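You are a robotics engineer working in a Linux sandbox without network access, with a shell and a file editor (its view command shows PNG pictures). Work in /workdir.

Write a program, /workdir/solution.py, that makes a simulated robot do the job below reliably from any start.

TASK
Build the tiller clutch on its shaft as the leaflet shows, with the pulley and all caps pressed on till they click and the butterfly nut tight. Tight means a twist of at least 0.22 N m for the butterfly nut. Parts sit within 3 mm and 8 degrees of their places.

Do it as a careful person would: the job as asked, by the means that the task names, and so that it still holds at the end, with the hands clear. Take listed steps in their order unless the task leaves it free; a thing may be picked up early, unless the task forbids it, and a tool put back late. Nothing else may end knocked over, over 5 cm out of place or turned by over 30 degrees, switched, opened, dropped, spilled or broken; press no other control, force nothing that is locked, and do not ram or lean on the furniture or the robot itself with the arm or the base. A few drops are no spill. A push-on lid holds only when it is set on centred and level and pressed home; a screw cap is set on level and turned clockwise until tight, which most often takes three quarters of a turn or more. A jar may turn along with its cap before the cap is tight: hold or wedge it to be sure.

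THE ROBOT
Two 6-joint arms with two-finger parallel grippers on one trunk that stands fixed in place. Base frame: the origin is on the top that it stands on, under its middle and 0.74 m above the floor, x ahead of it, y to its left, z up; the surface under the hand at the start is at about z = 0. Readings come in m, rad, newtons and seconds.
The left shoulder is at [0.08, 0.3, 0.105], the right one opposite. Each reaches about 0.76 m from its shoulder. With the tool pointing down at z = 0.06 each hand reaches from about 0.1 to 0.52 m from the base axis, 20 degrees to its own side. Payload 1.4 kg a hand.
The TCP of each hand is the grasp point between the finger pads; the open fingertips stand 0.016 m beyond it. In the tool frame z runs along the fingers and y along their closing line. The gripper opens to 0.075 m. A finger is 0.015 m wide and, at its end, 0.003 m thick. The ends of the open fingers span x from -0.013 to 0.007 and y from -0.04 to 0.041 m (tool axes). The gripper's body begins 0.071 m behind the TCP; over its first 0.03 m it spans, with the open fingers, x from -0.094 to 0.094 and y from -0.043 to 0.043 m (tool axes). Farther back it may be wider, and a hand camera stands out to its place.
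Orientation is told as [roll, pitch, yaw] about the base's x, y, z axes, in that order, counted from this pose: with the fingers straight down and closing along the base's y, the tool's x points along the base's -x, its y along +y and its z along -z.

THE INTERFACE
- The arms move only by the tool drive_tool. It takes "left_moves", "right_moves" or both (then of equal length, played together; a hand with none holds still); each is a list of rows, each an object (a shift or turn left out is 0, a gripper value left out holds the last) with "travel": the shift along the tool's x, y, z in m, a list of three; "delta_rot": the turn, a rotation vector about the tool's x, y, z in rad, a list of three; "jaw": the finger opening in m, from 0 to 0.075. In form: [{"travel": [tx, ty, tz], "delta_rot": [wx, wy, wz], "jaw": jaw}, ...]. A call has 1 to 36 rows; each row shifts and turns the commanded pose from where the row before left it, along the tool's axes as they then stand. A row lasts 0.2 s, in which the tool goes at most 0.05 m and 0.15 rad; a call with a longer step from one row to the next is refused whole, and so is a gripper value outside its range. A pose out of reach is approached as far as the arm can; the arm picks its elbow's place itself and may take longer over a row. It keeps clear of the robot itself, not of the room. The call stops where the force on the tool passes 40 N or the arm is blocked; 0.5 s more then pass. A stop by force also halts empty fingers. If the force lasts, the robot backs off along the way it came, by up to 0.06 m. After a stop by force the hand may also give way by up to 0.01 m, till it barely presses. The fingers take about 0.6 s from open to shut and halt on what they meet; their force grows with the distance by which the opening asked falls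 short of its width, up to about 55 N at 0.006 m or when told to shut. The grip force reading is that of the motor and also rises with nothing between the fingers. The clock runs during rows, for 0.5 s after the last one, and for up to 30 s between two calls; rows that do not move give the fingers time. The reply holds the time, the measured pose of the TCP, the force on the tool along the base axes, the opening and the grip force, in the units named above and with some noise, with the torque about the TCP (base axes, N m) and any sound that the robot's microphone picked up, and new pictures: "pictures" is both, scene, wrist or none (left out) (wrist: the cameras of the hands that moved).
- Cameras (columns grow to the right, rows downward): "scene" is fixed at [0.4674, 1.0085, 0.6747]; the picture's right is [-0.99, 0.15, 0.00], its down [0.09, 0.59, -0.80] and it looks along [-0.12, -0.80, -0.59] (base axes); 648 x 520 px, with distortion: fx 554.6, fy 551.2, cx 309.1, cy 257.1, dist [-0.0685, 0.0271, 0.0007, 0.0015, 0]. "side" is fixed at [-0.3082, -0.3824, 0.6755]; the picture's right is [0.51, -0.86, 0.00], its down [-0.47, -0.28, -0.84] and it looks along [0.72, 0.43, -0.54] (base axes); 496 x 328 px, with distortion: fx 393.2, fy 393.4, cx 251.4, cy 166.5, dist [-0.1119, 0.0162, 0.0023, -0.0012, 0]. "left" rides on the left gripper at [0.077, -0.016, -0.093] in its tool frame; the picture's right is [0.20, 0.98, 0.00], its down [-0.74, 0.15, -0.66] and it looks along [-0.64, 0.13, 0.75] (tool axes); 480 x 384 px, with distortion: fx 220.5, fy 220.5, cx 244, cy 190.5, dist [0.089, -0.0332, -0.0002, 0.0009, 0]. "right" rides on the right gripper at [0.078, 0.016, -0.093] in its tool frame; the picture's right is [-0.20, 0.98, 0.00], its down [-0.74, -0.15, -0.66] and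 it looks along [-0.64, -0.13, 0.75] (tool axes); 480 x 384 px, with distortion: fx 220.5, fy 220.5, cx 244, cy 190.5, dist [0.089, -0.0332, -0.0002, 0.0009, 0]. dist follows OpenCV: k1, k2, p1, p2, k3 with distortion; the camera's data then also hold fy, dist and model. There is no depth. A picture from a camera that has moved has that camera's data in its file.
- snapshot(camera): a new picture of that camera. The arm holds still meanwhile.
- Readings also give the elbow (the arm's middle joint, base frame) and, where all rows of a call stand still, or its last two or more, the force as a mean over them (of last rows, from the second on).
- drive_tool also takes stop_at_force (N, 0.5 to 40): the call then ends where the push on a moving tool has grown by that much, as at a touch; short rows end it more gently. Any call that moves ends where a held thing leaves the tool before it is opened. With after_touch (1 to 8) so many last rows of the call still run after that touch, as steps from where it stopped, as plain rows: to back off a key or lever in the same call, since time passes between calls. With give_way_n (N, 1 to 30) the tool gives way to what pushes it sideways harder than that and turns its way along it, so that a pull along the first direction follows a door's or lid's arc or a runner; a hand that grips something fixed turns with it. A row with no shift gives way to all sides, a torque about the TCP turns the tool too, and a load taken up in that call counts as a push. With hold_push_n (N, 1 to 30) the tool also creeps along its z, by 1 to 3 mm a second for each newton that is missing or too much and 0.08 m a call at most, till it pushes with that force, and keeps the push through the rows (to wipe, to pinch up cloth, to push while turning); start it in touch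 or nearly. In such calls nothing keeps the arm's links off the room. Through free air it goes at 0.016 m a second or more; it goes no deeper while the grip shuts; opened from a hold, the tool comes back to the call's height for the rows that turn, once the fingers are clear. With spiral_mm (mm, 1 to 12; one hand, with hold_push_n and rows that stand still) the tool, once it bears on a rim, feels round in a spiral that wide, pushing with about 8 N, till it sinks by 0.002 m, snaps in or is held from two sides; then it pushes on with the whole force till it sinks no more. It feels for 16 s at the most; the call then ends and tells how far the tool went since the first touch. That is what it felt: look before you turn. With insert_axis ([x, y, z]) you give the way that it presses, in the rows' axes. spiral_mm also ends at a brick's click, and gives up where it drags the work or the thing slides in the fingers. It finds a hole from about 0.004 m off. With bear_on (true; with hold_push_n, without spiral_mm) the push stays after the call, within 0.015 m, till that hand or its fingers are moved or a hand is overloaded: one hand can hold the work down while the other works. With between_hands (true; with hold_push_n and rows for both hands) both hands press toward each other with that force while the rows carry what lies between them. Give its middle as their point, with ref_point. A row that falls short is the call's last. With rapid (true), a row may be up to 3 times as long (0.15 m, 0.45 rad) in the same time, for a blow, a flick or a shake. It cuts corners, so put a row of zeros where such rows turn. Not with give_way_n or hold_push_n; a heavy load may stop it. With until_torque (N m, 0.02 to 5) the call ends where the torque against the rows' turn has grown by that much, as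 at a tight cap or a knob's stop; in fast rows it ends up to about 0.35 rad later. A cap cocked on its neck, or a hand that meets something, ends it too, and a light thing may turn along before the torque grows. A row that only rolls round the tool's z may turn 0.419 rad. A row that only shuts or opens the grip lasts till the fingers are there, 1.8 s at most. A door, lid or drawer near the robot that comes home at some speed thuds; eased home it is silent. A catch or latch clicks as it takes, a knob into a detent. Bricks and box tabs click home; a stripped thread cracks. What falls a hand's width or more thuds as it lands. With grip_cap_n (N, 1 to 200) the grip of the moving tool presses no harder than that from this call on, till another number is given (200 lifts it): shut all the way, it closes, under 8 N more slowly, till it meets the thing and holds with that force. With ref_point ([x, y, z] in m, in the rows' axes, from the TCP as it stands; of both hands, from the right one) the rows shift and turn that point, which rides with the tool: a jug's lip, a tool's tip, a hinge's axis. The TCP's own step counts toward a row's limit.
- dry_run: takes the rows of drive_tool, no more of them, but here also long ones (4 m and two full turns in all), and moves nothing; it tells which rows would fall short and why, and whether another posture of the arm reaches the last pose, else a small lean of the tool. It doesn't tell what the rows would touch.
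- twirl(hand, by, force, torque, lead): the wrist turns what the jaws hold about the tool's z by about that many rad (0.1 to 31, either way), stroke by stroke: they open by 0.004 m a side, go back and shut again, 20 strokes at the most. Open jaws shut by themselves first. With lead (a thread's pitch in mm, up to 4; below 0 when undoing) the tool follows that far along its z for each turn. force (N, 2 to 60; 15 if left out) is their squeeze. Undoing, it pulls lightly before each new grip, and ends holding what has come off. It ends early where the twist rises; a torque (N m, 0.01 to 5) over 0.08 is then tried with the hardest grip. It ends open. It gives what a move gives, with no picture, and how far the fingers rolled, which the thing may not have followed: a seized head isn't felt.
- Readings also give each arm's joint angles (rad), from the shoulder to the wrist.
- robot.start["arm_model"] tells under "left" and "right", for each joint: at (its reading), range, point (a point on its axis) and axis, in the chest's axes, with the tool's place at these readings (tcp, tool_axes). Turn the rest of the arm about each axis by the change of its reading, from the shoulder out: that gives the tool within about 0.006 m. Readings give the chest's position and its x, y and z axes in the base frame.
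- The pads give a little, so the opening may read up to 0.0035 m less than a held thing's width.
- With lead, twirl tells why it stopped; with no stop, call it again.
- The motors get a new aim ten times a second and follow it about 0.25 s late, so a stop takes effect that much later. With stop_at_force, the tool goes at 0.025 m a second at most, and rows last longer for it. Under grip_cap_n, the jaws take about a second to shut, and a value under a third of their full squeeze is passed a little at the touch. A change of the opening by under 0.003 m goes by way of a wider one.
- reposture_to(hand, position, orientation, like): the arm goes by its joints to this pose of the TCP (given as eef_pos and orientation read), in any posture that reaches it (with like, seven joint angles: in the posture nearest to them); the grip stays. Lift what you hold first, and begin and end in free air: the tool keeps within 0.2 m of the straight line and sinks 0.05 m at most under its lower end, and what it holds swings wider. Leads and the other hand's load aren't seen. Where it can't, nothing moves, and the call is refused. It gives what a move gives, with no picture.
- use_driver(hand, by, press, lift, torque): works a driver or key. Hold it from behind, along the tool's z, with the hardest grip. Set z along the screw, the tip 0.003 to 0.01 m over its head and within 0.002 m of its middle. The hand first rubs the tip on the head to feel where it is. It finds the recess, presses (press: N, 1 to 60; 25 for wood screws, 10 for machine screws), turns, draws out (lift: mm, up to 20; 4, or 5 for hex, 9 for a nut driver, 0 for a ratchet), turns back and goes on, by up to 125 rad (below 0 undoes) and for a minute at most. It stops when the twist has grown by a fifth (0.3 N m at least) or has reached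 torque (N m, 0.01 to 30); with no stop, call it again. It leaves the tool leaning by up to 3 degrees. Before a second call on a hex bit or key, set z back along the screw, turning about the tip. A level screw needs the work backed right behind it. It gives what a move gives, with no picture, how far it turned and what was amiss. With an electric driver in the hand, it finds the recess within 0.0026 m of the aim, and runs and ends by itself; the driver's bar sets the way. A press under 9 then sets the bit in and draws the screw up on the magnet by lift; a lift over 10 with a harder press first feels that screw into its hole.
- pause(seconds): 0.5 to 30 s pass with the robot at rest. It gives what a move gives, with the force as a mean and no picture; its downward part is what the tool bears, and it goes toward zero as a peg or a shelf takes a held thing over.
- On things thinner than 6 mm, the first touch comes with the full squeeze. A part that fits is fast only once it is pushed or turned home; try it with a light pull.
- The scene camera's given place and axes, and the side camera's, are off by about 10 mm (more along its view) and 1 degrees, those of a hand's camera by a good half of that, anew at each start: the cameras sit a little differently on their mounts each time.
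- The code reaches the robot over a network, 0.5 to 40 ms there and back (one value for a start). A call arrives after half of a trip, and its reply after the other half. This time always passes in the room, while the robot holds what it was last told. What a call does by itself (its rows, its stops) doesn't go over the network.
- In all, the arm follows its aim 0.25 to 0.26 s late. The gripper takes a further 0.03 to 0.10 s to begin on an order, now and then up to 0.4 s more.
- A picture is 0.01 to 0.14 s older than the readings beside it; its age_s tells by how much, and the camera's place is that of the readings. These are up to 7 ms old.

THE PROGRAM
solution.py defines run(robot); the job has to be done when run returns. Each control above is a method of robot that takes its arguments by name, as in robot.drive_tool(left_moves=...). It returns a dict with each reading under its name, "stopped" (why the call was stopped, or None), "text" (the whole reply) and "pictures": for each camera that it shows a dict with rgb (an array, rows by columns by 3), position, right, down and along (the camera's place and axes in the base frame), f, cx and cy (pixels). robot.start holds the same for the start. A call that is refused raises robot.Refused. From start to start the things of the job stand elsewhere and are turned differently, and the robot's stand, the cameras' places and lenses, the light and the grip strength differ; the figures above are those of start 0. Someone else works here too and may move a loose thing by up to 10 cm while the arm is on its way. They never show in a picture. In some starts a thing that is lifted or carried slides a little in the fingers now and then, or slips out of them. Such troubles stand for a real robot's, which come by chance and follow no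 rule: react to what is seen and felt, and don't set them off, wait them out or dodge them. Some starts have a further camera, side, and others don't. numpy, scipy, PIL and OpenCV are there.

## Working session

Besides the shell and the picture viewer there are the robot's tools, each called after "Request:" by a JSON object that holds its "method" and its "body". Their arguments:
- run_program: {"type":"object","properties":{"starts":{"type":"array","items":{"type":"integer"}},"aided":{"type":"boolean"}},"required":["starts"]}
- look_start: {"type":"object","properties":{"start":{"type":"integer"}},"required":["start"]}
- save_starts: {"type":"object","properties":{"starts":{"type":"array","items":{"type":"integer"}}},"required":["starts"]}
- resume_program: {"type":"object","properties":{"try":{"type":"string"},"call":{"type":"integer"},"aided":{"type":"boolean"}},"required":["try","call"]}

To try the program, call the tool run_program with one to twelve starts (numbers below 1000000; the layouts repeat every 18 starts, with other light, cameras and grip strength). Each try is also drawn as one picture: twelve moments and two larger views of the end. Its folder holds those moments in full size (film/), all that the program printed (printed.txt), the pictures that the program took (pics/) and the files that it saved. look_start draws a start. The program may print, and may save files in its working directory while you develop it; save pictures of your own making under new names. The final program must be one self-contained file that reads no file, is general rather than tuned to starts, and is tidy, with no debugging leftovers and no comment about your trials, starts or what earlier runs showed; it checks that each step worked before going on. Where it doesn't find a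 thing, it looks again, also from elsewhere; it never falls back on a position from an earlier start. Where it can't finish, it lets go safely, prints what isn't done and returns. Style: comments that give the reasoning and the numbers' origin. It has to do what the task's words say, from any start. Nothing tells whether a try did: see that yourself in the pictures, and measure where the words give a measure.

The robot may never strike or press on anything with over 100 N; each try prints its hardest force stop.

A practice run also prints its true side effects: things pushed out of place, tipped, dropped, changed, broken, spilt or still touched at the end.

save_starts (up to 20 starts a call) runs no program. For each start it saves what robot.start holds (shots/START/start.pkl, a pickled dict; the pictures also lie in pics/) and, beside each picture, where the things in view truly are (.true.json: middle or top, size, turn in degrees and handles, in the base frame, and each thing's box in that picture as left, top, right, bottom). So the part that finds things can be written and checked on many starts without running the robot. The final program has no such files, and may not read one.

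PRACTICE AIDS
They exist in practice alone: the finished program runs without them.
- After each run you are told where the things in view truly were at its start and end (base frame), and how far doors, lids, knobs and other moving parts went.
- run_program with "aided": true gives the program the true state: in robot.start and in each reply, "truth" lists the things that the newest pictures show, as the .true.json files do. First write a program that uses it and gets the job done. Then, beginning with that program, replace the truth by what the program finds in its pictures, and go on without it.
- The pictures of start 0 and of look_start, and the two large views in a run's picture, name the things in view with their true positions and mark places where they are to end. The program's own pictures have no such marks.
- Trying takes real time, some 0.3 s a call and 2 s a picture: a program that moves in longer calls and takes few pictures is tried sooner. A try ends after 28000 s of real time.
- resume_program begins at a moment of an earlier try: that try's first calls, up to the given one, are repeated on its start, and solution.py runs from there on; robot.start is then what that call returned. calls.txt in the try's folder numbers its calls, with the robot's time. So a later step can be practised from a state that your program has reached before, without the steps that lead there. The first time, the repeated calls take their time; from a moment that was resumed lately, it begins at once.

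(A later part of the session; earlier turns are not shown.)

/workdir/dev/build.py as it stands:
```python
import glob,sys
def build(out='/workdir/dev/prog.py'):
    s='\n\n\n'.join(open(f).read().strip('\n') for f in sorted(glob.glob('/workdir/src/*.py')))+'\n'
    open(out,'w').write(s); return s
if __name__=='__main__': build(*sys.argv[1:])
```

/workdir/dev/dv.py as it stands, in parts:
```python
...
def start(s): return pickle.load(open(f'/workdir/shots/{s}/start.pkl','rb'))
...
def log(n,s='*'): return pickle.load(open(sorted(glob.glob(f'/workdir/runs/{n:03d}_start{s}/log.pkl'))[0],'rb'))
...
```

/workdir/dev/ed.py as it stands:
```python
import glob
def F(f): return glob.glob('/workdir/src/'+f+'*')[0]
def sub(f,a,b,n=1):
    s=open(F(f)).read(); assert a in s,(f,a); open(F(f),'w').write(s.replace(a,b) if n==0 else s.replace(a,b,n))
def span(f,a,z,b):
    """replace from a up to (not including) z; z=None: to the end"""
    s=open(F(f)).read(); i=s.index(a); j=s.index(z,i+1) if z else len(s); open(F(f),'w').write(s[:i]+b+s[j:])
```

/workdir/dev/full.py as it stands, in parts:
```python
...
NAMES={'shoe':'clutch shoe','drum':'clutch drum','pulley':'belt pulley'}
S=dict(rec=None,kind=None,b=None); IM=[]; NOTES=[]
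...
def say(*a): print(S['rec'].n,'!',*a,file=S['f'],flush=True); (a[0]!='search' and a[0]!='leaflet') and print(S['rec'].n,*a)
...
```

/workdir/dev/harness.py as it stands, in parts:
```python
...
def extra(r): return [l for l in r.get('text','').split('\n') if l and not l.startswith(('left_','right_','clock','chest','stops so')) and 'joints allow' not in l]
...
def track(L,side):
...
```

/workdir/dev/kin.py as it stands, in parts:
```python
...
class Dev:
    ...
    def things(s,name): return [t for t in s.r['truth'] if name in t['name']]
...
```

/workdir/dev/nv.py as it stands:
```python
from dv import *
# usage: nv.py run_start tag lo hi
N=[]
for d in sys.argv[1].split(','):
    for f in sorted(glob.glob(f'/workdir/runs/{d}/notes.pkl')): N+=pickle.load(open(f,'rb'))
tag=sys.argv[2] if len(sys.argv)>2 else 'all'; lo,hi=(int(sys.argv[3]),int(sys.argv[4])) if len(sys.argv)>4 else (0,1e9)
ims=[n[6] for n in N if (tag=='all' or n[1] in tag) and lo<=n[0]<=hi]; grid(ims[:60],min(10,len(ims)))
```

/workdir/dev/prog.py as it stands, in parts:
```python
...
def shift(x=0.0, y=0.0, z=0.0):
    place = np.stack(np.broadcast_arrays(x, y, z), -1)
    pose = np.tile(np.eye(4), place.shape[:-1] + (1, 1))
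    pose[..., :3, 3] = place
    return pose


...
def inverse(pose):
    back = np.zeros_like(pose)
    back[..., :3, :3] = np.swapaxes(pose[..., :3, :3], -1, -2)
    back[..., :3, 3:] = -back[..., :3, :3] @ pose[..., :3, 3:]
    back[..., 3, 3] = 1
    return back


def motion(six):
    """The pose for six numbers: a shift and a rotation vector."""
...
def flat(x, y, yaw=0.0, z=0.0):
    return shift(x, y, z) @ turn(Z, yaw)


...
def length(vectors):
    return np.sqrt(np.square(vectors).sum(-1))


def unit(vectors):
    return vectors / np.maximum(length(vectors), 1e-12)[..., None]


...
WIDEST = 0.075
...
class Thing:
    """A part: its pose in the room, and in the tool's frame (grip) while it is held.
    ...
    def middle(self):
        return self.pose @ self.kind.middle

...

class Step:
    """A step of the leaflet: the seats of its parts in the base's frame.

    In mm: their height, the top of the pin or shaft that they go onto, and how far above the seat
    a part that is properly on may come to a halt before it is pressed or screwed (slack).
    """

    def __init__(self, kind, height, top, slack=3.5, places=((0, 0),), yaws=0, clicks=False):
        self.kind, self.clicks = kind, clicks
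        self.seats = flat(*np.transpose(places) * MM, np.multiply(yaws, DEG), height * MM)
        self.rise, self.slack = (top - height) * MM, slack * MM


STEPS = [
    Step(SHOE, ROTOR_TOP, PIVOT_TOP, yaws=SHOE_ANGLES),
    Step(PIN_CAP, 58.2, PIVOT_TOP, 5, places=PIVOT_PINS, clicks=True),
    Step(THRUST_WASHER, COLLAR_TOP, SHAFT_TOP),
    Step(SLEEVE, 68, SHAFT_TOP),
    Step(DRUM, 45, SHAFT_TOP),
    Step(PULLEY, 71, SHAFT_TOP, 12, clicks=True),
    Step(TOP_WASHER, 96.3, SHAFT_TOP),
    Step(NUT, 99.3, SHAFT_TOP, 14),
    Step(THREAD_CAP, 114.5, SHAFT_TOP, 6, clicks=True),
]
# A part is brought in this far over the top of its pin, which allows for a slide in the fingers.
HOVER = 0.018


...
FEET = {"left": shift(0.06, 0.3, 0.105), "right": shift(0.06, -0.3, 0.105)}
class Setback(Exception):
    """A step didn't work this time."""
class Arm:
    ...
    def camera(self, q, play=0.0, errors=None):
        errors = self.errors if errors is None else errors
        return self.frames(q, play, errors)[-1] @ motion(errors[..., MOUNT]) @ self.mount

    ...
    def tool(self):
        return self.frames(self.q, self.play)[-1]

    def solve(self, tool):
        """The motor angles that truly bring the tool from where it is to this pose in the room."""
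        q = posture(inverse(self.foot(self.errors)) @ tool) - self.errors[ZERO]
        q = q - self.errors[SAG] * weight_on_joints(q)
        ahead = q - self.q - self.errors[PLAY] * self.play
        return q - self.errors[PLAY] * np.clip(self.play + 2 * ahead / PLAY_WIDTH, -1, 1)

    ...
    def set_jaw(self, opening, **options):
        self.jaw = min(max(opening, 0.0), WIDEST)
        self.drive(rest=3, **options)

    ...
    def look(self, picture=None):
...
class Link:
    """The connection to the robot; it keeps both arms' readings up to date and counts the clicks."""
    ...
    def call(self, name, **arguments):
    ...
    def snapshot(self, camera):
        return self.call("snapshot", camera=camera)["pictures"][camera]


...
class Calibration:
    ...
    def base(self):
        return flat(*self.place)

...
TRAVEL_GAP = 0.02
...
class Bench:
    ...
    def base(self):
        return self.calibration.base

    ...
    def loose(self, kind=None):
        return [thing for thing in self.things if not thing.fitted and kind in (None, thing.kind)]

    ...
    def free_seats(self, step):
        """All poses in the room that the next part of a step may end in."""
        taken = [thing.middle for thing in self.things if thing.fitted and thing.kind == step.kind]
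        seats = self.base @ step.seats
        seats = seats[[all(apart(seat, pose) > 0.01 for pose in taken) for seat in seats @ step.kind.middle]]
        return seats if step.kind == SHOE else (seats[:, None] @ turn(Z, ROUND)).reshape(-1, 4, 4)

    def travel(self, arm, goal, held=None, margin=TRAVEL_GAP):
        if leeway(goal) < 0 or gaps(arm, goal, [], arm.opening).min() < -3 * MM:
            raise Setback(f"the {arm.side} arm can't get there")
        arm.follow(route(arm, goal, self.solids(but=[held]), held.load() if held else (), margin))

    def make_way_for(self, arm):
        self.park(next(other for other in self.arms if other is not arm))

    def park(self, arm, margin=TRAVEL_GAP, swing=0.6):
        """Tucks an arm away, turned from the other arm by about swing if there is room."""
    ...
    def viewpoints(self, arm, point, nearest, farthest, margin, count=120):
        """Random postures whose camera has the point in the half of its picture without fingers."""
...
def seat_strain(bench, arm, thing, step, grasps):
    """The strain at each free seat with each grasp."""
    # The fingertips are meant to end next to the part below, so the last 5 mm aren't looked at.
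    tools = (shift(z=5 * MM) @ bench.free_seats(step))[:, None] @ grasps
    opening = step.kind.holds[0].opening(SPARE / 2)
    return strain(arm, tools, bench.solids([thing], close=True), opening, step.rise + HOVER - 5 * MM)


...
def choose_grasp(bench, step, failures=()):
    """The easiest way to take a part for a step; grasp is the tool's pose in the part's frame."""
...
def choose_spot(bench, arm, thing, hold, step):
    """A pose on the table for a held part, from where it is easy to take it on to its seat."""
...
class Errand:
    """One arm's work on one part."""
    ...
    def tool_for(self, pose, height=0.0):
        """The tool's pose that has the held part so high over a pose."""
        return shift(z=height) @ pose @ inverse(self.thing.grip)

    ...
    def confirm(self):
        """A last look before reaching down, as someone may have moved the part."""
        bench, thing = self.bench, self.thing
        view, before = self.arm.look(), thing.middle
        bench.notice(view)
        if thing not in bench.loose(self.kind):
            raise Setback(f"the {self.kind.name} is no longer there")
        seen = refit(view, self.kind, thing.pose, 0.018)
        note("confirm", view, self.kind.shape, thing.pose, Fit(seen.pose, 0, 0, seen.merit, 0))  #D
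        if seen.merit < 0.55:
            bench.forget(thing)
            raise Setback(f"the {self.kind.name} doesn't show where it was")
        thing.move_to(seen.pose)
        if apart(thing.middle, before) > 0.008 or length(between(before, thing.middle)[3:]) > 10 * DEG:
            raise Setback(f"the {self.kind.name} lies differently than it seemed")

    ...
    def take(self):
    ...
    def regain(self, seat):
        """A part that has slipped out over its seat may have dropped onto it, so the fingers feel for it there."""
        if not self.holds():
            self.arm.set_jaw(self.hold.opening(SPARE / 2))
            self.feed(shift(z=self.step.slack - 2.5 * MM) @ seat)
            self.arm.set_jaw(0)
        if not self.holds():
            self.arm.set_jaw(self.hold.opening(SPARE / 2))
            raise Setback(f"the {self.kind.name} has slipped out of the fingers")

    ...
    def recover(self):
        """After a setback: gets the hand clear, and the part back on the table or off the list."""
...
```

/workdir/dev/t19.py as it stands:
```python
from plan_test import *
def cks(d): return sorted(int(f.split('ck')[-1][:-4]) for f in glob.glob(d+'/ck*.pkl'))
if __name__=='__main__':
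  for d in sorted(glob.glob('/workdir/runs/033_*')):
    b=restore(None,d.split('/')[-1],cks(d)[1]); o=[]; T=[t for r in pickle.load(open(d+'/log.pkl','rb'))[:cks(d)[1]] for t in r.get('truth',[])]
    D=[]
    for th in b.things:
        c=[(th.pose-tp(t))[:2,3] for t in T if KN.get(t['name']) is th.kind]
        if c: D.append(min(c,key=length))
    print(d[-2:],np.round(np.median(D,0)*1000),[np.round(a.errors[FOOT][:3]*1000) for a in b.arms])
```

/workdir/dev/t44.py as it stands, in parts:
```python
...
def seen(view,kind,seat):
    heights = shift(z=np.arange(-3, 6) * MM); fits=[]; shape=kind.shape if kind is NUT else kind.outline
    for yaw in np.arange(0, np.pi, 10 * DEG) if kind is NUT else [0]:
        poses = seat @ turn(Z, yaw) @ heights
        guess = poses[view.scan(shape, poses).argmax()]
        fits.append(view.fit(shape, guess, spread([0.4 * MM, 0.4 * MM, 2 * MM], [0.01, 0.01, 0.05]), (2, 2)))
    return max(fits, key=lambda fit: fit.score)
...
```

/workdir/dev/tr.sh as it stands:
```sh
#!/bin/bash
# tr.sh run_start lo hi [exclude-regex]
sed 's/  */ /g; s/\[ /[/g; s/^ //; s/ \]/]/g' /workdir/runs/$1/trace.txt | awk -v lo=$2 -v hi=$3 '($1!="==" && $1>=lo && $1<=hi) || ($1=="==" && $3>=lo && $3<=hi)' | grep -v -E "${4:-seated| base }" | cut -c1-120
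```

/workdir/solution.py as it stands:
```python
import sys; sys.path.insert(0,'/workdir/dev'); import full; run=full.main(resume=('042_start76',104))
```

Request:
{"method": "resume_program", "body": {"try": "042_start76", "call": 104, "aided": true}}

```text
start 76: the program ran to its end; ended at 1260 s after 730 calls; force stops 0; side effects: none; picture: runs/043_start76/film.png
truly, at the start (base frame, m): clutch shoe middle [0.284, 0.216, 0.007], turned 61.0 degrees; clutch shoe middle [0.144, 0.291, 0.007], turned 177.0 degrees; clutch shoe middle [0.341, 0.36, 0.007], turned 178.0 degrees; thrust washer middle [0.399, 0.248, 0.023], turned -94.0 degrees; bearing sleeve middle [0.223, 0.157, 0.014], turned -23.0 degrees; clutch drum middle [0.327, -0.175, 0.025], turned -142.0 degrees; top washer middle [0.395, 0.193, 0.023], turned -94.0 degrees; pin cap middle [0.385, 0.353, 0.005], turned 172.0 degrees; pin cap middle [0.468, 0.221, 0.005], turned -34.0 degrees; pin cap middle [0.381, -0.058, 0.005], turned -39.0 degrees; belt pulley middle [0.389, -0.35, 0.009], turned -102.0 degrees; butterfly nut middle [0.188, -0.102, 0.011], turned -80.0 degrees; thread cap middle [0.216, -0.324, 0.007], turned -164.0 degrees; washer peg board middle [0.397, 0.22, 0.014], turned -94.0 degrees; clutch leaflet middle [0.609, 0.08, 0.133], turned -92.0 degrees
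truly, at the end (base frame, m): clutch shoe middle [0.332, 0.038, 0.052], turned -25.0 degrees; clutch shoe middle [0.144, 0.075, 0.007], turned -99.0 degrees; clutch shoe middle [0.302, 0.08, 0.052], turned 95.0 degrees; thrust washer middle [0.399, 0.248, 0.023], turned -94.0 degrees; bearing sleeve middle [0.223, 0.157, 0.014], turned -23.0 degrees; clutch drum middle [0.327, -0.175, 0.025], turned -142.0 degrees; top washer middle [0.395, 0.193, 0.023], turned -94.0 degrees; pin cap middle [0.385, 0.353, 0.005], turned 172.0 degrees; pin cap middle [0.468, 0.221, 0.005], turned -34.0 degrees; pin cap middle [0.381, -0.058, 0.005], turned -39.0 degrees; belt pulley middle [0.389, -0.35, 0.009], turned -102.0 degrees; butterfly nut middle [0.188, -0.102, 0.011], turned -80.0 degrees; thread cap middle [0.216, -0.324, 0.007], turned -164.0 degrees; washer peg board middle [0.397, 0.22, 0.014], turned -94.0 degrees
108 Trying again, as the shoe needs another grip than it seemed.
119 Trying again, as the left arm didn't get through (stopped in row 12 (left hand): the held thing left the tool; the commanded pose is now the measured one).
196 Trying again, as the shoe doesn't go on.
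197 the left arm can't reach there
270 Trying again, as the shoe doesn't go on.
344 Trying again, as the shoe doesn't go on.
419 Trying again, as the shoe doesn't go on.
495 Trying again, as the shoe doesn't go on.
496 the left arm can't reach there
574 Trying again, as the shoe doesn't go on.
652 Trying again, as the shoe doesn't go on.
725 Trying again, as the shoe doesn't go on.
726 the left arm can't reach there
728 the left arm didn't get through (stopped in row 4 (left hand): the held thing left the tool; the commanded pose is now the measured one)
758 Trying again, as the right arm didn't get through (stopped in row 12 (right hand): the held thing left the tool; the commanded pose is now the measured one).
826 Trying again, as the shoe doesn't go on.
834 GAVE UP the shoe didn't go on in 12 attempts
```

```bash
cd /workdir/dev && bash tr.sh 043_start76 108 150 | cut -c1-130; bash tr.sh 043_start76 196 226 | cut -c1-130; python3 nv.py 043_start76 confirm,grip 0 300; sed -n '1,/^def pin_cap/p' ../src/25_parts.py
```

```text
108 confirm [-0. -0. 0. 0. 0. 0.] 1.19 T[144 291 7] y177 t0
108 ! Trying again, as the shoe needs another grip than it seemed.
109 plan shoe left 10.0 0.5 [0.17 0.29] 
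113 confirm [0. 0. 0. 0. 0. -0.] 1.19 T[144 291 7] y177 t0
116 closed [0.1 0.1 0.] 0.0181 T[140 291 7] y173 t0
118 grip [2.8 1.6 0.1 0. -0.1 -2.1] 0.45 T[144 293 49] y173 t2
118 wide [2.7 3.1 -17.5 -4.6 4.2 -0.3] 0.38 T[144 293 49] y173 t2
119 ! Trying again, as the left arm didn't get through (stopped in row 12 (left hand): the held thing left the tool; the
120 ! search [0.28 0.21] ['shoe']
123 ! search [0.23 0.32] ['shoe']
126 ! search [0.16 0.29] ['shoe']
129 plan shoe left 5.3 0.0 [0.21 0.35] 
133 confirm [0.2 -0.3 0. 0. 0. 0.1] 0.66 T[232 325 7] y-43 t180
137 closed [0.9 -1.1 1.9] 0.0635 T[231 324 7] y-43 t180
139 grip [1.3 0.1 -0.9 0.1 0.1 0.5] 0.49 T[234 324 55] y-43 t180
139 wide [0.9 0.2 1. 0.1 3. 0.3] 0.52 T[234 324 55] y-43 t180
142 grip [0.2 0. 1.2 0.1 -0.1 -0.6] 0.23 T[279 31 91] y-140 t180
142 wide [2.1 -1.6 2.3 -0.3 3.4 3.5] 0.51 T[279 31 91] y-140 t180
145 fed [0.1 -0.4 18.8] [-0.1 -1.4 5.4] T[280 32 72] y-141 t180
148 fed [0.3 -0.9 18.6] [-1.2 -1.5 7.7] T[280 32 72] y-141 t179
150 fed [0.2 0.6 19.] [-1.7 -1.7 5.2] T[280 33 71] y-141 t180
196 ! Trying again, as the shoe doesn't go on.
197 ! the left arm can't reach there
203 plan shoe right 3.8 0.4 [0.13 0.1] 
208 confirm [-0.3 -3.3 0. 0. 0. 4.2] 0.62 T[147 76 7] y-55 t180
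211 closed [-0.6 -0. 0.2] 0.0633 T[148 76 7] y-55 t180
213 grip [-0.6 0.5 -0.8 0.2 -0.2 -0.4] 0.55 T[147 75 48] y-55 t180
213 wide [0.8 0.1 -1. 0.2 -2. -0.] 0.56 T[147 75 48] y-55 t180
216 grip [0.2 0.1 0. 0.2 -0.1 -0.1] 0.48 T[281 32 91] y-144 t180
216 wide [1.4 -0.3 -0. 0.1 -1.5 0.2] 0.48 T[281 32 91] y-144 t180
218 fed [0.1 1. 19.5] [-0.1 -0.5 5.9] T[278 35 72] y-143 t180
221 fed [0.1 0.7 18.8] [-1.7 0.1 7.5] T[278 34 71] y-143 t179
223 fed [0.6 0.3 19.4] [-0.5 0.5 3.7] T[278 34 71] y-143 t179
226 fed [0.4 0.3 18.9] [-1.4 -0.3 7.1] T[278 34 71] y-143 t179
# --------------------------------------------------------------------------------------------
# The clutch. All sizes are in mm, measured by fitting these shapes to close pictures.
# --------------------------------------------------------------------------------------------

# The base's frame lies on the table under the shaft, with the label toward -x.
ROTOR_TOP, COLLAR_TOP, SHANK_TOP, SHAFT_TOP = 44.6, 65.0, 96.6, 123.0
PIVOT_TOP, GUIDE_TOP, PIN_CIRCLE = 63.4, 54.7, 33.0
SHOE_ANGLES = (95, 215, 335)
# A shoe's frame lies at the centre of its arc; its holes are 35 degrees to either side.
PIVOT_HOLE, GUIDE_HOLE = arc(PIN_CIRCLE, -35, 35, 1)
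PIVOT_PINS = arc(PIN_CIRCLE, 60, 300, 2)
GUIDE_PINS = arc(PIN_CIRCLE, 130, 370, 2)
SHAFT = [(0, 0, 9.8, ROTOR_TOP, COLLAR_TOP), (0, 0, 5.8, COLLAR_TOP, SHANK_TOP), (0, 0, 4.75, SHANK_TOP, SHAFT_TOP)]
PINS = [(x, y, 3.2, ROTOR_TOP, PIVOT_TOP) for x, y in PIVOT_PINS] + [(x, y, 2.25, ROTOR_TOP, GUIDE_TOP) for x, y in GUIDE_PINS]
BASE_POSTS = [(0, 0, 30, 10, 39.6), (0, 0, 42.3, 39.6, ROTOR_TOP)] + SHAFT + PINS
SHOE_OUTLINE = np.r_[arc(41.1, -52, -30, 3), arc(43.9, -30, 48, 12), arc(41.1, 48, 52, 1), arc(23, 52, -52, 10)]


def base_shape(eye, posts=()):
    """The base with its rotor and shaft; posts stand for the things that hide some of it."""
    far = loop(rectangle(69.85, 75.03), 8.3, WARMER, 4)
    # The plate's near sides show two edges close together, and the fit needs to know of both.
    near = np.r_[loop(rectangle(69.26, 74.12), 0, DARKER, 7), loop(rectangle(68.6, 73.5), 7.5, BRIGHTER, 7)]
    outward = np.c_[near[:, 4], -near[:, 3], near[:, 5]]
    edges = [far[~facing(eye, far)], near[facing(eye - 0.2 * eye[Z] * outward, near)]]
    edges.append(loop(rectangle(6.3, 42.1, -60.9), 10.3, BRIGHTER, 2.8))
    edges.append(prism(eye, circle(42.3), 39.6, ROTOR_TOP, ANY, gap=3.5))
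    for x, y, radius, low, high in SHAFT + PINS:
        post = prism(eye, circle(radius, x, y), low + 1, high, DARKER if high == GUIDE_TOP else ANY, 0.5, 2)
        edges.append(post[post[:, Z] > low + 1.1])
    return unhidden(eye, np.concatenate(edges), BASE_POSTS + list(posts))


def shoe_shape(eye):
    holes = [bore(eye, circle(radius, *at), 0, 13, gap=0.6) for radius, at in ((3.6, PIVOT_HOLE), (2.8, GUIDE_HOLE))]
    return np.concatenate([prism(eye, SHOE_OUTLINE, 0, 13, ANY), *holes])


def pin_cap_shape(eye):
```

View /workdir/view/a.png

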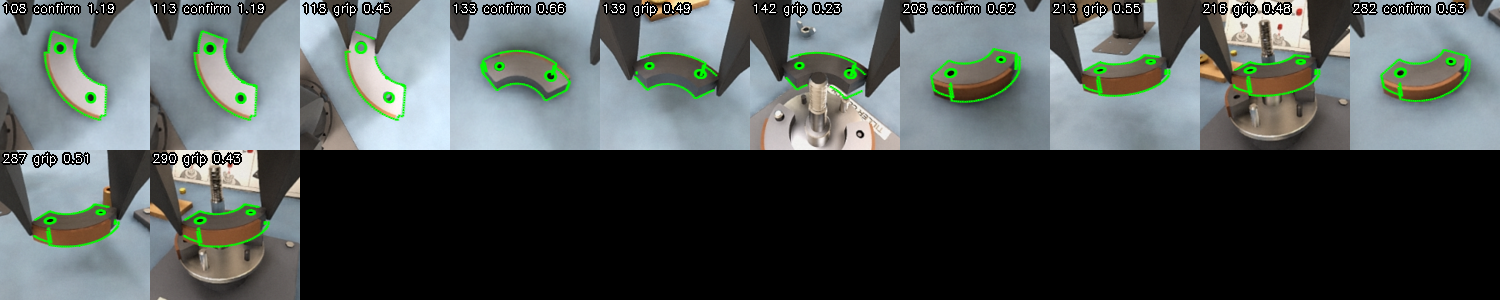

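```bash
cd /workdir/dev && bash tr.sh 042_start82 215 300 | cut -c1-100 | awk 'NR<12 || NR%3==0'; bash tr.sh 042_start80 330 345 | cut -c1-100; python3 - <<'E'
from harness import *
L=log(42,80); T=track(L,'left')
for r in T:
    if 248<=r[-1]<=256: print(int(r[-1]),np.round(r[:6]/DEG,1),np.round(r[6:12]/DEG,1))
print(STRAIGHT_ELBOW/DEG); print(extra(L[249]),extra(L[250]),L[250]['args'])
E
cat slips.py | head -20
```

```text
216 closed [1.8 -1.1 0.4] 0.0182 T[163 -256 14] y19 t0
218 grip [-0.5 0.4 1.2 -0.2 -0.2 0.] 0.73 T[168 -256 60] y19 t1
218 wide [-0.6 0.6 2.4 -0.6 -1. 0.1] 0.78 T[168 -256 60] y19 t1
221 grip [-0.1 0.2 0.4 -0.1 -0.1 0.] 0.73 T[353 -200 155] y-175 t0
221 wide [13.8 -7.8 -7. -12. -20.8 -0.] 0.58 T[353 -200 155] y-175 t0
228 fed [-0.8 -2. 4.6] [-1. 1.8 8.4] T[355 -200 83] y-175 t1
230 fed [-0.8 -1.6 4.6] [0. -0.1 5.4] T[355 -200 83] y-175 t1
233 fed [-0.3 -1.8 4.4] [-2.1 0.7 7.] T[355 -200 83] y-175 t1
236 fed [-0.4 -1.2 4.7] [-2.3 -0.8 7.3] T[355 -200 83] y-176 t1
239 fed [-0.5 -1. 4.5] [-1.9 -1. 5.9] T[355 -200 83] y-176 t1
242 fed [-0.5 -1.5 4.5] [-1.5 0.7 7.] T[355 -200 83] y-176 t1
245 fed [-0.2 -1.9 4.7] [-1.9 0.3 8.5] T[355 -200 83] y-175 t1
254 fed [-0.3 -1.7 4.4] [-1.7 -0.8 6.8] T[355 -200 83] y-176 t1
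262 fed [-0.8 -1. 4.8] [-0.1 -1.8 2.4] T[355 -200 83] y-176 t1
271 fed [-0.7 -1.3 4.5] [-0.5 0. 7.4] T[355 -200 83] y-175 t1
280 fed [-0.1 -2.2 4.8] [-1.7 1.3 7.4] T[355 -200 83] y-175 t0
291 plan bearing sleeve right 3.6 0.2 [0.18 -0.08] 
300 grip [0.1 0.1 -0.2 -0.2 0.2 0.] 0.72 T[184 -78 61] y-165 t1
330 closed [1.6 0.4 1.8] 0.0263 T[314 119 23] y-18 t2
332 grip [-0.9 0.4 0.4 0.3 0. -0.] 0.86 T[314 119 71] y-18 t2
332 wide [-2.1 0.5 -0.1 0.3 0.6 -0.] 0.87 T[314 119 71] y-18 t2
335 grip [-0.1 0.2 -0.1 0.2 -0. -0.] 0.78 T[499 55 140] y-9 t2
335 wide [-1.2 0.3 -0.6 0.3 0.3 -0.] 0.8 T[499 55 140] y-9 t2
341 fed [0.2 -0.2 4.] [-1.6 -0.1 2.7] T[501 55 103] y-9 t2
344 fed [0.1 -0.6 4.8] [1.2 -0.6 2.7] T[501 55 103] y-9 t2
248 [-29.2  39.4  40.8  69.8  -2.7  -7.4] [-29.   40.6  39.2  70.8  -2.6  -7.2]
249 [-13.7  60.   27.   51.4  -1.2  -2.1] [-13.3  61.   26.5  51.3  -0.8  -1.7]
250 [-13.6  60.9  30.9  49.8  -1.1  -2.2] [-13.4  61.   28.   51.2  -1.1  -2.4]
251 [-13.6  61.1  31.3  49.7  -1.2  -2.2] [-13.5  61.2  30.4  50.2  -1.1  -2.1]
252 [-13.6  61.1  31.3  49.7  -1.2  -2.1] [-13.5  61.2  30.4  50.2  -1.1  -2.1]
253 [-12.1  59.9  27.1  51.7   6.    6.7] [-11.8  60.   26.3  52.3   6.6   7.1]
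254 [-12.4  61.9  26.3  52.3   6.1   6.7] [-12.4  61.6  27.5  51.7   6.7   6.8]
256 [-11.7  59.2  36.3  44.5   8.    8.9] [-11.3  57.8  37.2  43.9   8.6   9.3]
13.760785111791238
[] [] {'left_moves': [{'travel': [0.00393521, -0.00085808, 0.00124387], 'delta_rot': [-0.0042671, 0.01193343, -0.00888459], 'jaw': 0.046}, {'travel': [0.00364269, 0.00109812, 0.00309842], 'delta_rot': [-0.0015834, 0.00930161, -0.0031799], 'jaw': 0.046}, {'travel': [0.0013106, -0.0005517, 0.0009434], 'delta_rot': [0.0005673, 0.00328229, 0.00169961], 'jaw': 0.046}]}
from t19 import *
import sys
for d in sorted(glob.glob(f'/workdir/runs/{sys.argv[1]}_*')):
    if not cks(d): continue
    b=restore(None,d.split('/')[-1],cks(d)[0]); L=pickle.load(open(d+'/log.pkl','rb')); prev={}; t0={}
    for r in L:
        if r['name']!='drive_tool' or 'refused' in r: continue
        for a in b.arms:
            a.read(r); rows=r['args'].get(a.side+'_moves')
            if not rows: continue
            if rows[-1]['jaw']>0 or 'until_torque' in r['args']: prev.pop(a.side,0); continue
            T=[t for t in r.get('truth',[]) if t['name'] in KN and 'board' not in t['name'] and (a.side not in prev or t['name']==prev[a.side][0])]
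            if not T: continue
            t=min(T,key=lambda t:length(t['centre']-(a.tool@shift(z=.012))[:3,3])); p=carry(inverse(a.tool),[np.add(t['centre'],[-.003,0,0])])[0]*1000
            if a.side in prev:
                if length(p-prev[a.side][1])>3.5 or abs(t['tilt']-prev[a.side][2])>5: print(d[-2:],r['n'],t['name'],prev[a.side][1].round(),p.round(),'tilt',prev[a.side][2],t['tilt'],a.opening,'t',round(prev[a.side][3]-t0[a.side],1),round(r['clock']-t0[a.side],1),np.round(t['centre'],3),(r['stopped'] or '')[:50])
            else: t0[a.side]=r['clock']
            prev[a.side]=(t['name'],p,t['tilt'],r['clock'])
```

```bash
cd /workdir/dev && python3 - <<'E'
from ed import *
span('28','class Step','# A part is brought','''class Step:
    """A step of the leaflet: the seats of its parts in the base's frame.

    In mm: their height, the top of the pin or shaft that they go onto, and how far a part stands
    proud of its seat before it is pressed or screwed.
    """

    def __init__(self, kind, height, top, proud=0.0, places=((0, 0),), yaws=0, clicks=False):
        self.kind, self.clicks = kind, clicks
        self.seats = flat(*np.transpose(places) * MM, np.multiply(yaws, DEG), height * MM)
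        self.rise, self.proud = (top - height) * MM, proud * MM
        # A part that halts this high is on. What a loose one can catch on is 10 mm up or more.
        self.slack = (proud + 2.5 if proud else 6.5) * MM


STEPS = [
    Step(SHOE, ROTOR_TOP, PIVOT_TOP, yaws=SHOE_ANGLES),
    Step(PIN_CAP, 58.2, PIVOT_TOP, 2.5, places=PIVOT_PINS, clicks=True),
    Step(THRUST_WASHER, COLLAR_TOP, SHAFT_TOP),
    Step(SLEEVE, 68, SHAFT_TOP),
    Step(DRUM, 45, SHAFT_TOP),
    Step(PULLEY, 71, SHAFT_TOP, 9.5, clicks=True),
    Step(TOP_WASHER, 96.3, SHAFT_TOP),
    Step(NUT, 99.3, SHAFT_TOP, 11.5),
    Step(THREAD_CAP, 114.5, SHAFT_TOP, 3.5, clicks=True),
]
''')
sub('85','self.step.slack - 2.5 * MM','self.step.proud + 0.5 * MM')
sub('85','if seen.merit < 0.55:','if seen.merit < 0.45:')
E
grep -n "slack" ../src/8*.py; for r in 033 042 043; do python3 slips.py $r 2>&1 | cut -c1-170; done
```

```text
../src/85_handling.py:183:            if height < step.slack and (not step.clicks or self.press(clicks)):
54 211 thrust washer [ 9. -2. 19.] [27. -1. 50.] tilt 0 0 0.0 t 0.0 1.5 [0.64 0.33 0.02] 
54 212 thrust washer [27. -1. 50.] [31. -1. 53.] tilt 0 0 0.0 t 1.5 2.9 [0.64 0.33 0.02] 
56 67 clutch shoe [ 2.  1. 16.] [-1.  1. 15.] tilt 0 1 0.0633 t 1.5 9.2 [ 0.42 -0.17  0.09] 
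60 108 clutch shoe [-6.  0. 13.] [ 2.  1. 61.] tilt 0 0 0.0 t 0.0 2.1 [0.21 0.26 0.01] 
63 77 clutch shoe [11.  1. 14.] [ 8.  1. 12.] tilt 1 1 0.0634 t 1.5 5.7 [ 0.39 -0.2   0.09] 
63 131 pin cap [ 0. -1. 13.] [-1.  3. 14.] tilt 1 0 0.0129 t 1.6 6.2 [ 0.39 -0.14  0.09] 
66 153 pin cap [-3. -1. 14.] [-3.  1. 11.] tilt 1 0 0.0129 t 1.5 8.5 [0.37 0.07 0.09] 
67 130 clutch shoe [ 8.  8. 12.] [5. 7. 8.] tilt 1 2 0.022 t 5.4 6.7 [0.14 0.08 0.05] 
67 131 clutch shoe [5. 7. 8.] [ 7.  8. 12.] tilt 2 2 0.022 t 6.7 9.0 [0.14 0.08 0.05] 
67 134 clutch shoe [ 7.  6. 11.] [6. 6. 8.] tilt 0 1 0.022 t 12.3 14.1 [0.18 0.07 0.03] 
69 314 bearing sleeve [ 4. -1. 16.] [10. -1. 26.] tilt 1 6 0.0184 t 1.5 4.6 [0.45 0.01 0.15] 
69 556 clutch drum [ 7. -1. 21.] [ 8. -1. 26.] tilt 9 1 0.0288 t 4.8 9.2 [0.22 0.01 0.05] 
69 570 clutch drum [10.  0. 24.] [ 113. -113.  135.] tilt 3 0 0.0 t 1.5 3.7 [0.28 0.01 0.03] stopped in row 9 (left hand): the held thing left 
69 571 clutch drum [ 113. -113.  135.] [ 116. -115.  137.] tilt 0 0 0.0 t 3.7 4.9 [0.28 0.01 0.03] 
72 451 thread cap [ 4.  2. 12.] [-0.  1. 12.] tilt 1 1 0.014 t 1.5 6.4 [0.39 0.17 0.15] 
73 137 pin cap [ 1. -1.  9.] [ 3. -1. 12.] tilt 1 1 0.013 t 15.3 17.6 [0.43 0.02 0.06] 
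75 284 belt pulley [ 3.  2. 11.] [3. 1. 8.] tilt 1 0 0.0547 t 1.7 5.2 [ 0.35 -0.2   0.15] 
80 57 clutch shoe [ 4.  0. 15.] [ 8. -2. 13.] tilt 0 0 0.0632 t 1.5 7.3 [0.47 0.05 0.09] 
80 107 clutch shoe [ 6. -0. 14.] [ 3. -2. 13.] tilt 1 0 0.0634 t 1.5 5.7 [0.22 0.   0.05] 
80 166 pin cap [-3.  1. 15.] [ 1. -1. 14.] tilt 1 69 0.0128 t 1.5 8.6 [0.39 0.23 0.27] 
80 167 pin cap [ 1. -1. 14.] [-3.  0. 16.] tilt 69 1 0.0128 t 8.6 14.5 [0.53 0.08 0.09] 
80 194 pin cap [ 6.  2. 13.] [ 4.  1. 10.] tilt 1 0 0.0128 t 8.7 10.5 [0.5  0.02 0.06] 
80 196 pin cap [3. 1. 9.] [ 6.  1. 12.] tilt 0 2 0.0128 t 12.0 14.1 [0.5  0.02 0.06] 
80 457 butterfly nut [ 3. -3. 14.] [ 1. -0. 14.] tilt 1 2 0.0383 t 1.5 6.7 [0.22 0.   0.06] 
80 612 thread cap [ 1. -2. 12.] [ 4. -2. 15.] tilt 0 0 0.0139 t 13.3 15.2 [0.5  0.06 0.12] 
82 105 clutch shoe [ 9. -1. 14.] [ 9.  2. 12.] tilt 1 0 0.0634 t 1.6 4.7 [ 0.35 -0.17  0.1 ] 
82 526 thread cap [ 1.  4. 13.] [ 2.  0. 12.] tilt 0 1 0.0141 t 1.5 5.0 [ 0.35 -0.21  0.15] 
85 84 clutch shoe [ 8. -0. 13.] [ 5.  0. 11.] tilt 0 1 0.0634 t 1.5 5.7 [0.33 0.18 0.1 ] 
85 106 clutch shoe [14.  6. 11.] [17.  6. 12.] tilt 1 1 0.0212 t 1.5 7.7 [0.31 0.4  0.05] 
85 139 pin cap [ 1. -3. 14.] [ 0. -2. 11.] tilt 0 0 0.013 t 1.6 5.8 [0.37 0.17 0.09] 
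85 184 pin cap [ 4. -3. 14.] [ 3. -1. 12.] tilt 1 0 0.0126 t 1.5 5.5 [0.32 0.2  0.1 ] 
85 229 bearing sleeve [ 6. -1. 15.] [ 4.  1. 13.] tilt 0 1 0.0187 t 1.5 6.5 [0.35 0.2  0.16] 
86 126 clutch shoe [-5.  1. 14.] [-5.  0. 14.] tilt 1 28 0.0634 t 1.5 5.8 [ 0.21 -0.14  0.1 ] 
86 127 clutch shoe [-5.  0. 14.] [-6. -0. 14.] tilt 28 0 0.0634 t 5.8 9.5 [ 0.33 -0.19  0.09] 
89 145 pin cap [ 5. -1. 16.] [ 4. -2. 12.] tilt 1 1 0.0128 t 1.6 4.4 [0.37 0.07 0.1 ] 
89 167 pin cap [-6.  0. 14.] [-0. -2. 14.] tilt 2 0 0.0126 t 3.5 11.2 [0.14 0.08 0.06] 
76 119 clutch shoe [ 17. -11.  25.] [ 39. -36. 156.] tilt 2 180 0.0 t 1.5 5.7 [0.23 0.33 0.01] stopped in row 12 (left hand): the held thing left
76 121 clutch shoe [ 37. -35. 157.] [ 45. 104. 116.] tilt 180 180 0.0 t 6.8 9.2 [0.23 0.33 0.01] 
76 514 clutch shoe [ 7. -3. 14.] [ 4. -3. 14.] tilt 180 180 0.0633 t 1.6 6.0 [0.28 0.03 0.1 ] 
76 727 clutch shoe [-2.  1. 15.] [ 8.  3. 61.] tilt 180 176 0.0541 t 72.8 77.7 [0.15 0.08 0.01] 
76 728 clutch shoe [ 8.  3. 61.] [-2.  3. 49.] tilt 176 180 0.0 t 77.7 78.8 [0.15 0.07 0.01] stopped in row 4 (left hand): the held thing left 
76 729 clutch shoe [-2.  3. 49.] [ -8.   3. 143.] tilt 180 180 0.0 t 78.8 81.4 [0.15 0.07 0.01] 
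76 758 clutch shoe [ 6. -2. 13.] [-42. -67.  90.] tilt 180 0 0.0 t 1.5 4.7 [0.3  0.08 0.05] stopped in row 12 (right hand): the held thing lef
76 760 clutch shoe [-43. -65.  91.] [285. 442.  72.] tilt 0 0 0.0 t 5.8 11.0 [0.33 0.04 0.05] 
```

```bash
cd /workdir/dev && cat > drops.py <<'E'
from full import *
import full
def slip_in_next(arm,rng):
    """the next drive of several rows opens the jaws on the way"""
    link=arm.link; call=Link.call
    def once(name,**k):
        rows=k.get(arm.side+'_moves',[])
        if name!='drive_tool' or len(rows)<4: return call(link,name,**k)
        del link.call; i=rng.integers(0,len(rows)); w=min(arm.opening+.007,.075)
        for r in rows[i:]: r['jaw']=w
        del rows[i+3:]
        call(link,name,**k); r=dict(call(link,name,**{arm.side+'_moves':[dict(jaw=0.)]*3}))
        A=arm.aim
        for x in rows: A=A@motion(x['travel']+x['delta_rot'])
        arm.aim=A; raise Setback('emulated slip')
    link.call=once
def true_of(b,kind,others):
    T=[]
    for cam in b.link.robot.start['pictures']:
        if cam in FEET: continue
        T+=[t for t in b.link.call('snapshot',camera=cam)['truth'] if t['name']==NAMES.get(kind.name,kind.name) and all(length(np.array(t['centre'])[:2]-o.middle[:2,3])>.012 for o in others if o.kind is kind)]
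        if T: return T[0]
def body(b):
    rng=np.random.default_rng(int(b.base[0,3]*1e6)); D=[]
    for step in STEPS:
        for _ in step.seats:
            if not b.loose(step.kind): continue
            plan=choose_grasp(b,step)
            if not np.isfinite(plan.strain): continue
            e=Errand(b,step,plan); th=plan.thing
            try:
                e.take(); costs=seat_strain(b,e.arm,th,step,inverse(th.grip))
                goal=e.tool_for(b.free_seats(step)[costs.argmin()],step.rise+.023) if costs.min()<20 else e.tool_for(choose_spot(b,e.arm,th,e.hold,step)[1],.06)
                slip_in_next(e.arm,rng); b.travel(e.arm,e.arm.solve(goal),th)
            except Setback as x:
                if 'emul' not in str(x):
                    b.link.__dict__.pop('call',0); e.recover(); continue
            b.things.remove(th); e.arm.burden=0; at=e.arm.tool[:3,3]
            try:
                e.arm.set_jaw(WIDEST); b.park(e.arm); t=true_of(b,step.kind,b.things)
                print(step.kind.name,'from',np.round(at*1000).astype(int),t and (np.round((t['centre']-at*[1,1,0])*1000).astype(int),t['tilt'],round(length(t['centre'][:2]-b.base[:2,3])*1000)),file=S['f'],flush=True)
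                if not t: continue
                for k in range(2):
                    arm=min(b.workers,key=lambda a:length(FEET[a.side][:3,3]-t['centre'])); b.make_way_for(arm)
                    q=b.viewpoints(arm,np.array(t['centre']),.2,.3,TRAVEL_GAP,20)
                    if len(q):
                        sight=arm.camera(q)[:,:3,3]-t['centre']; b.travel(arm,q[np.argmin(length(sight)+.4*abs(unit(sight)[:,Z]-.8)-k*.1*length(q-arm.q))]); arm.set_jaw(WIDEST); pic=b.link.snapshot(arm.side); v=arm.look(pic); D.append((step.kind.name,t,pic,v.pose,np.packbits(v.clear),b.base))
                d=Thing(step.kind,shift(*t['centre'])@inverse(step.kind.middle)); d.fitted=True; b.things.append(d)
            except Setback as x: say(x)
    pickle.dump(D,open('drops.pkl','wb'))
E
python3 build.py; echo "import sys; sys.path.insert(0,'/workdir/dev'); import drops; run=drops.main(body=drops.body)" > ../solution.py
```

```text
(no output)
```

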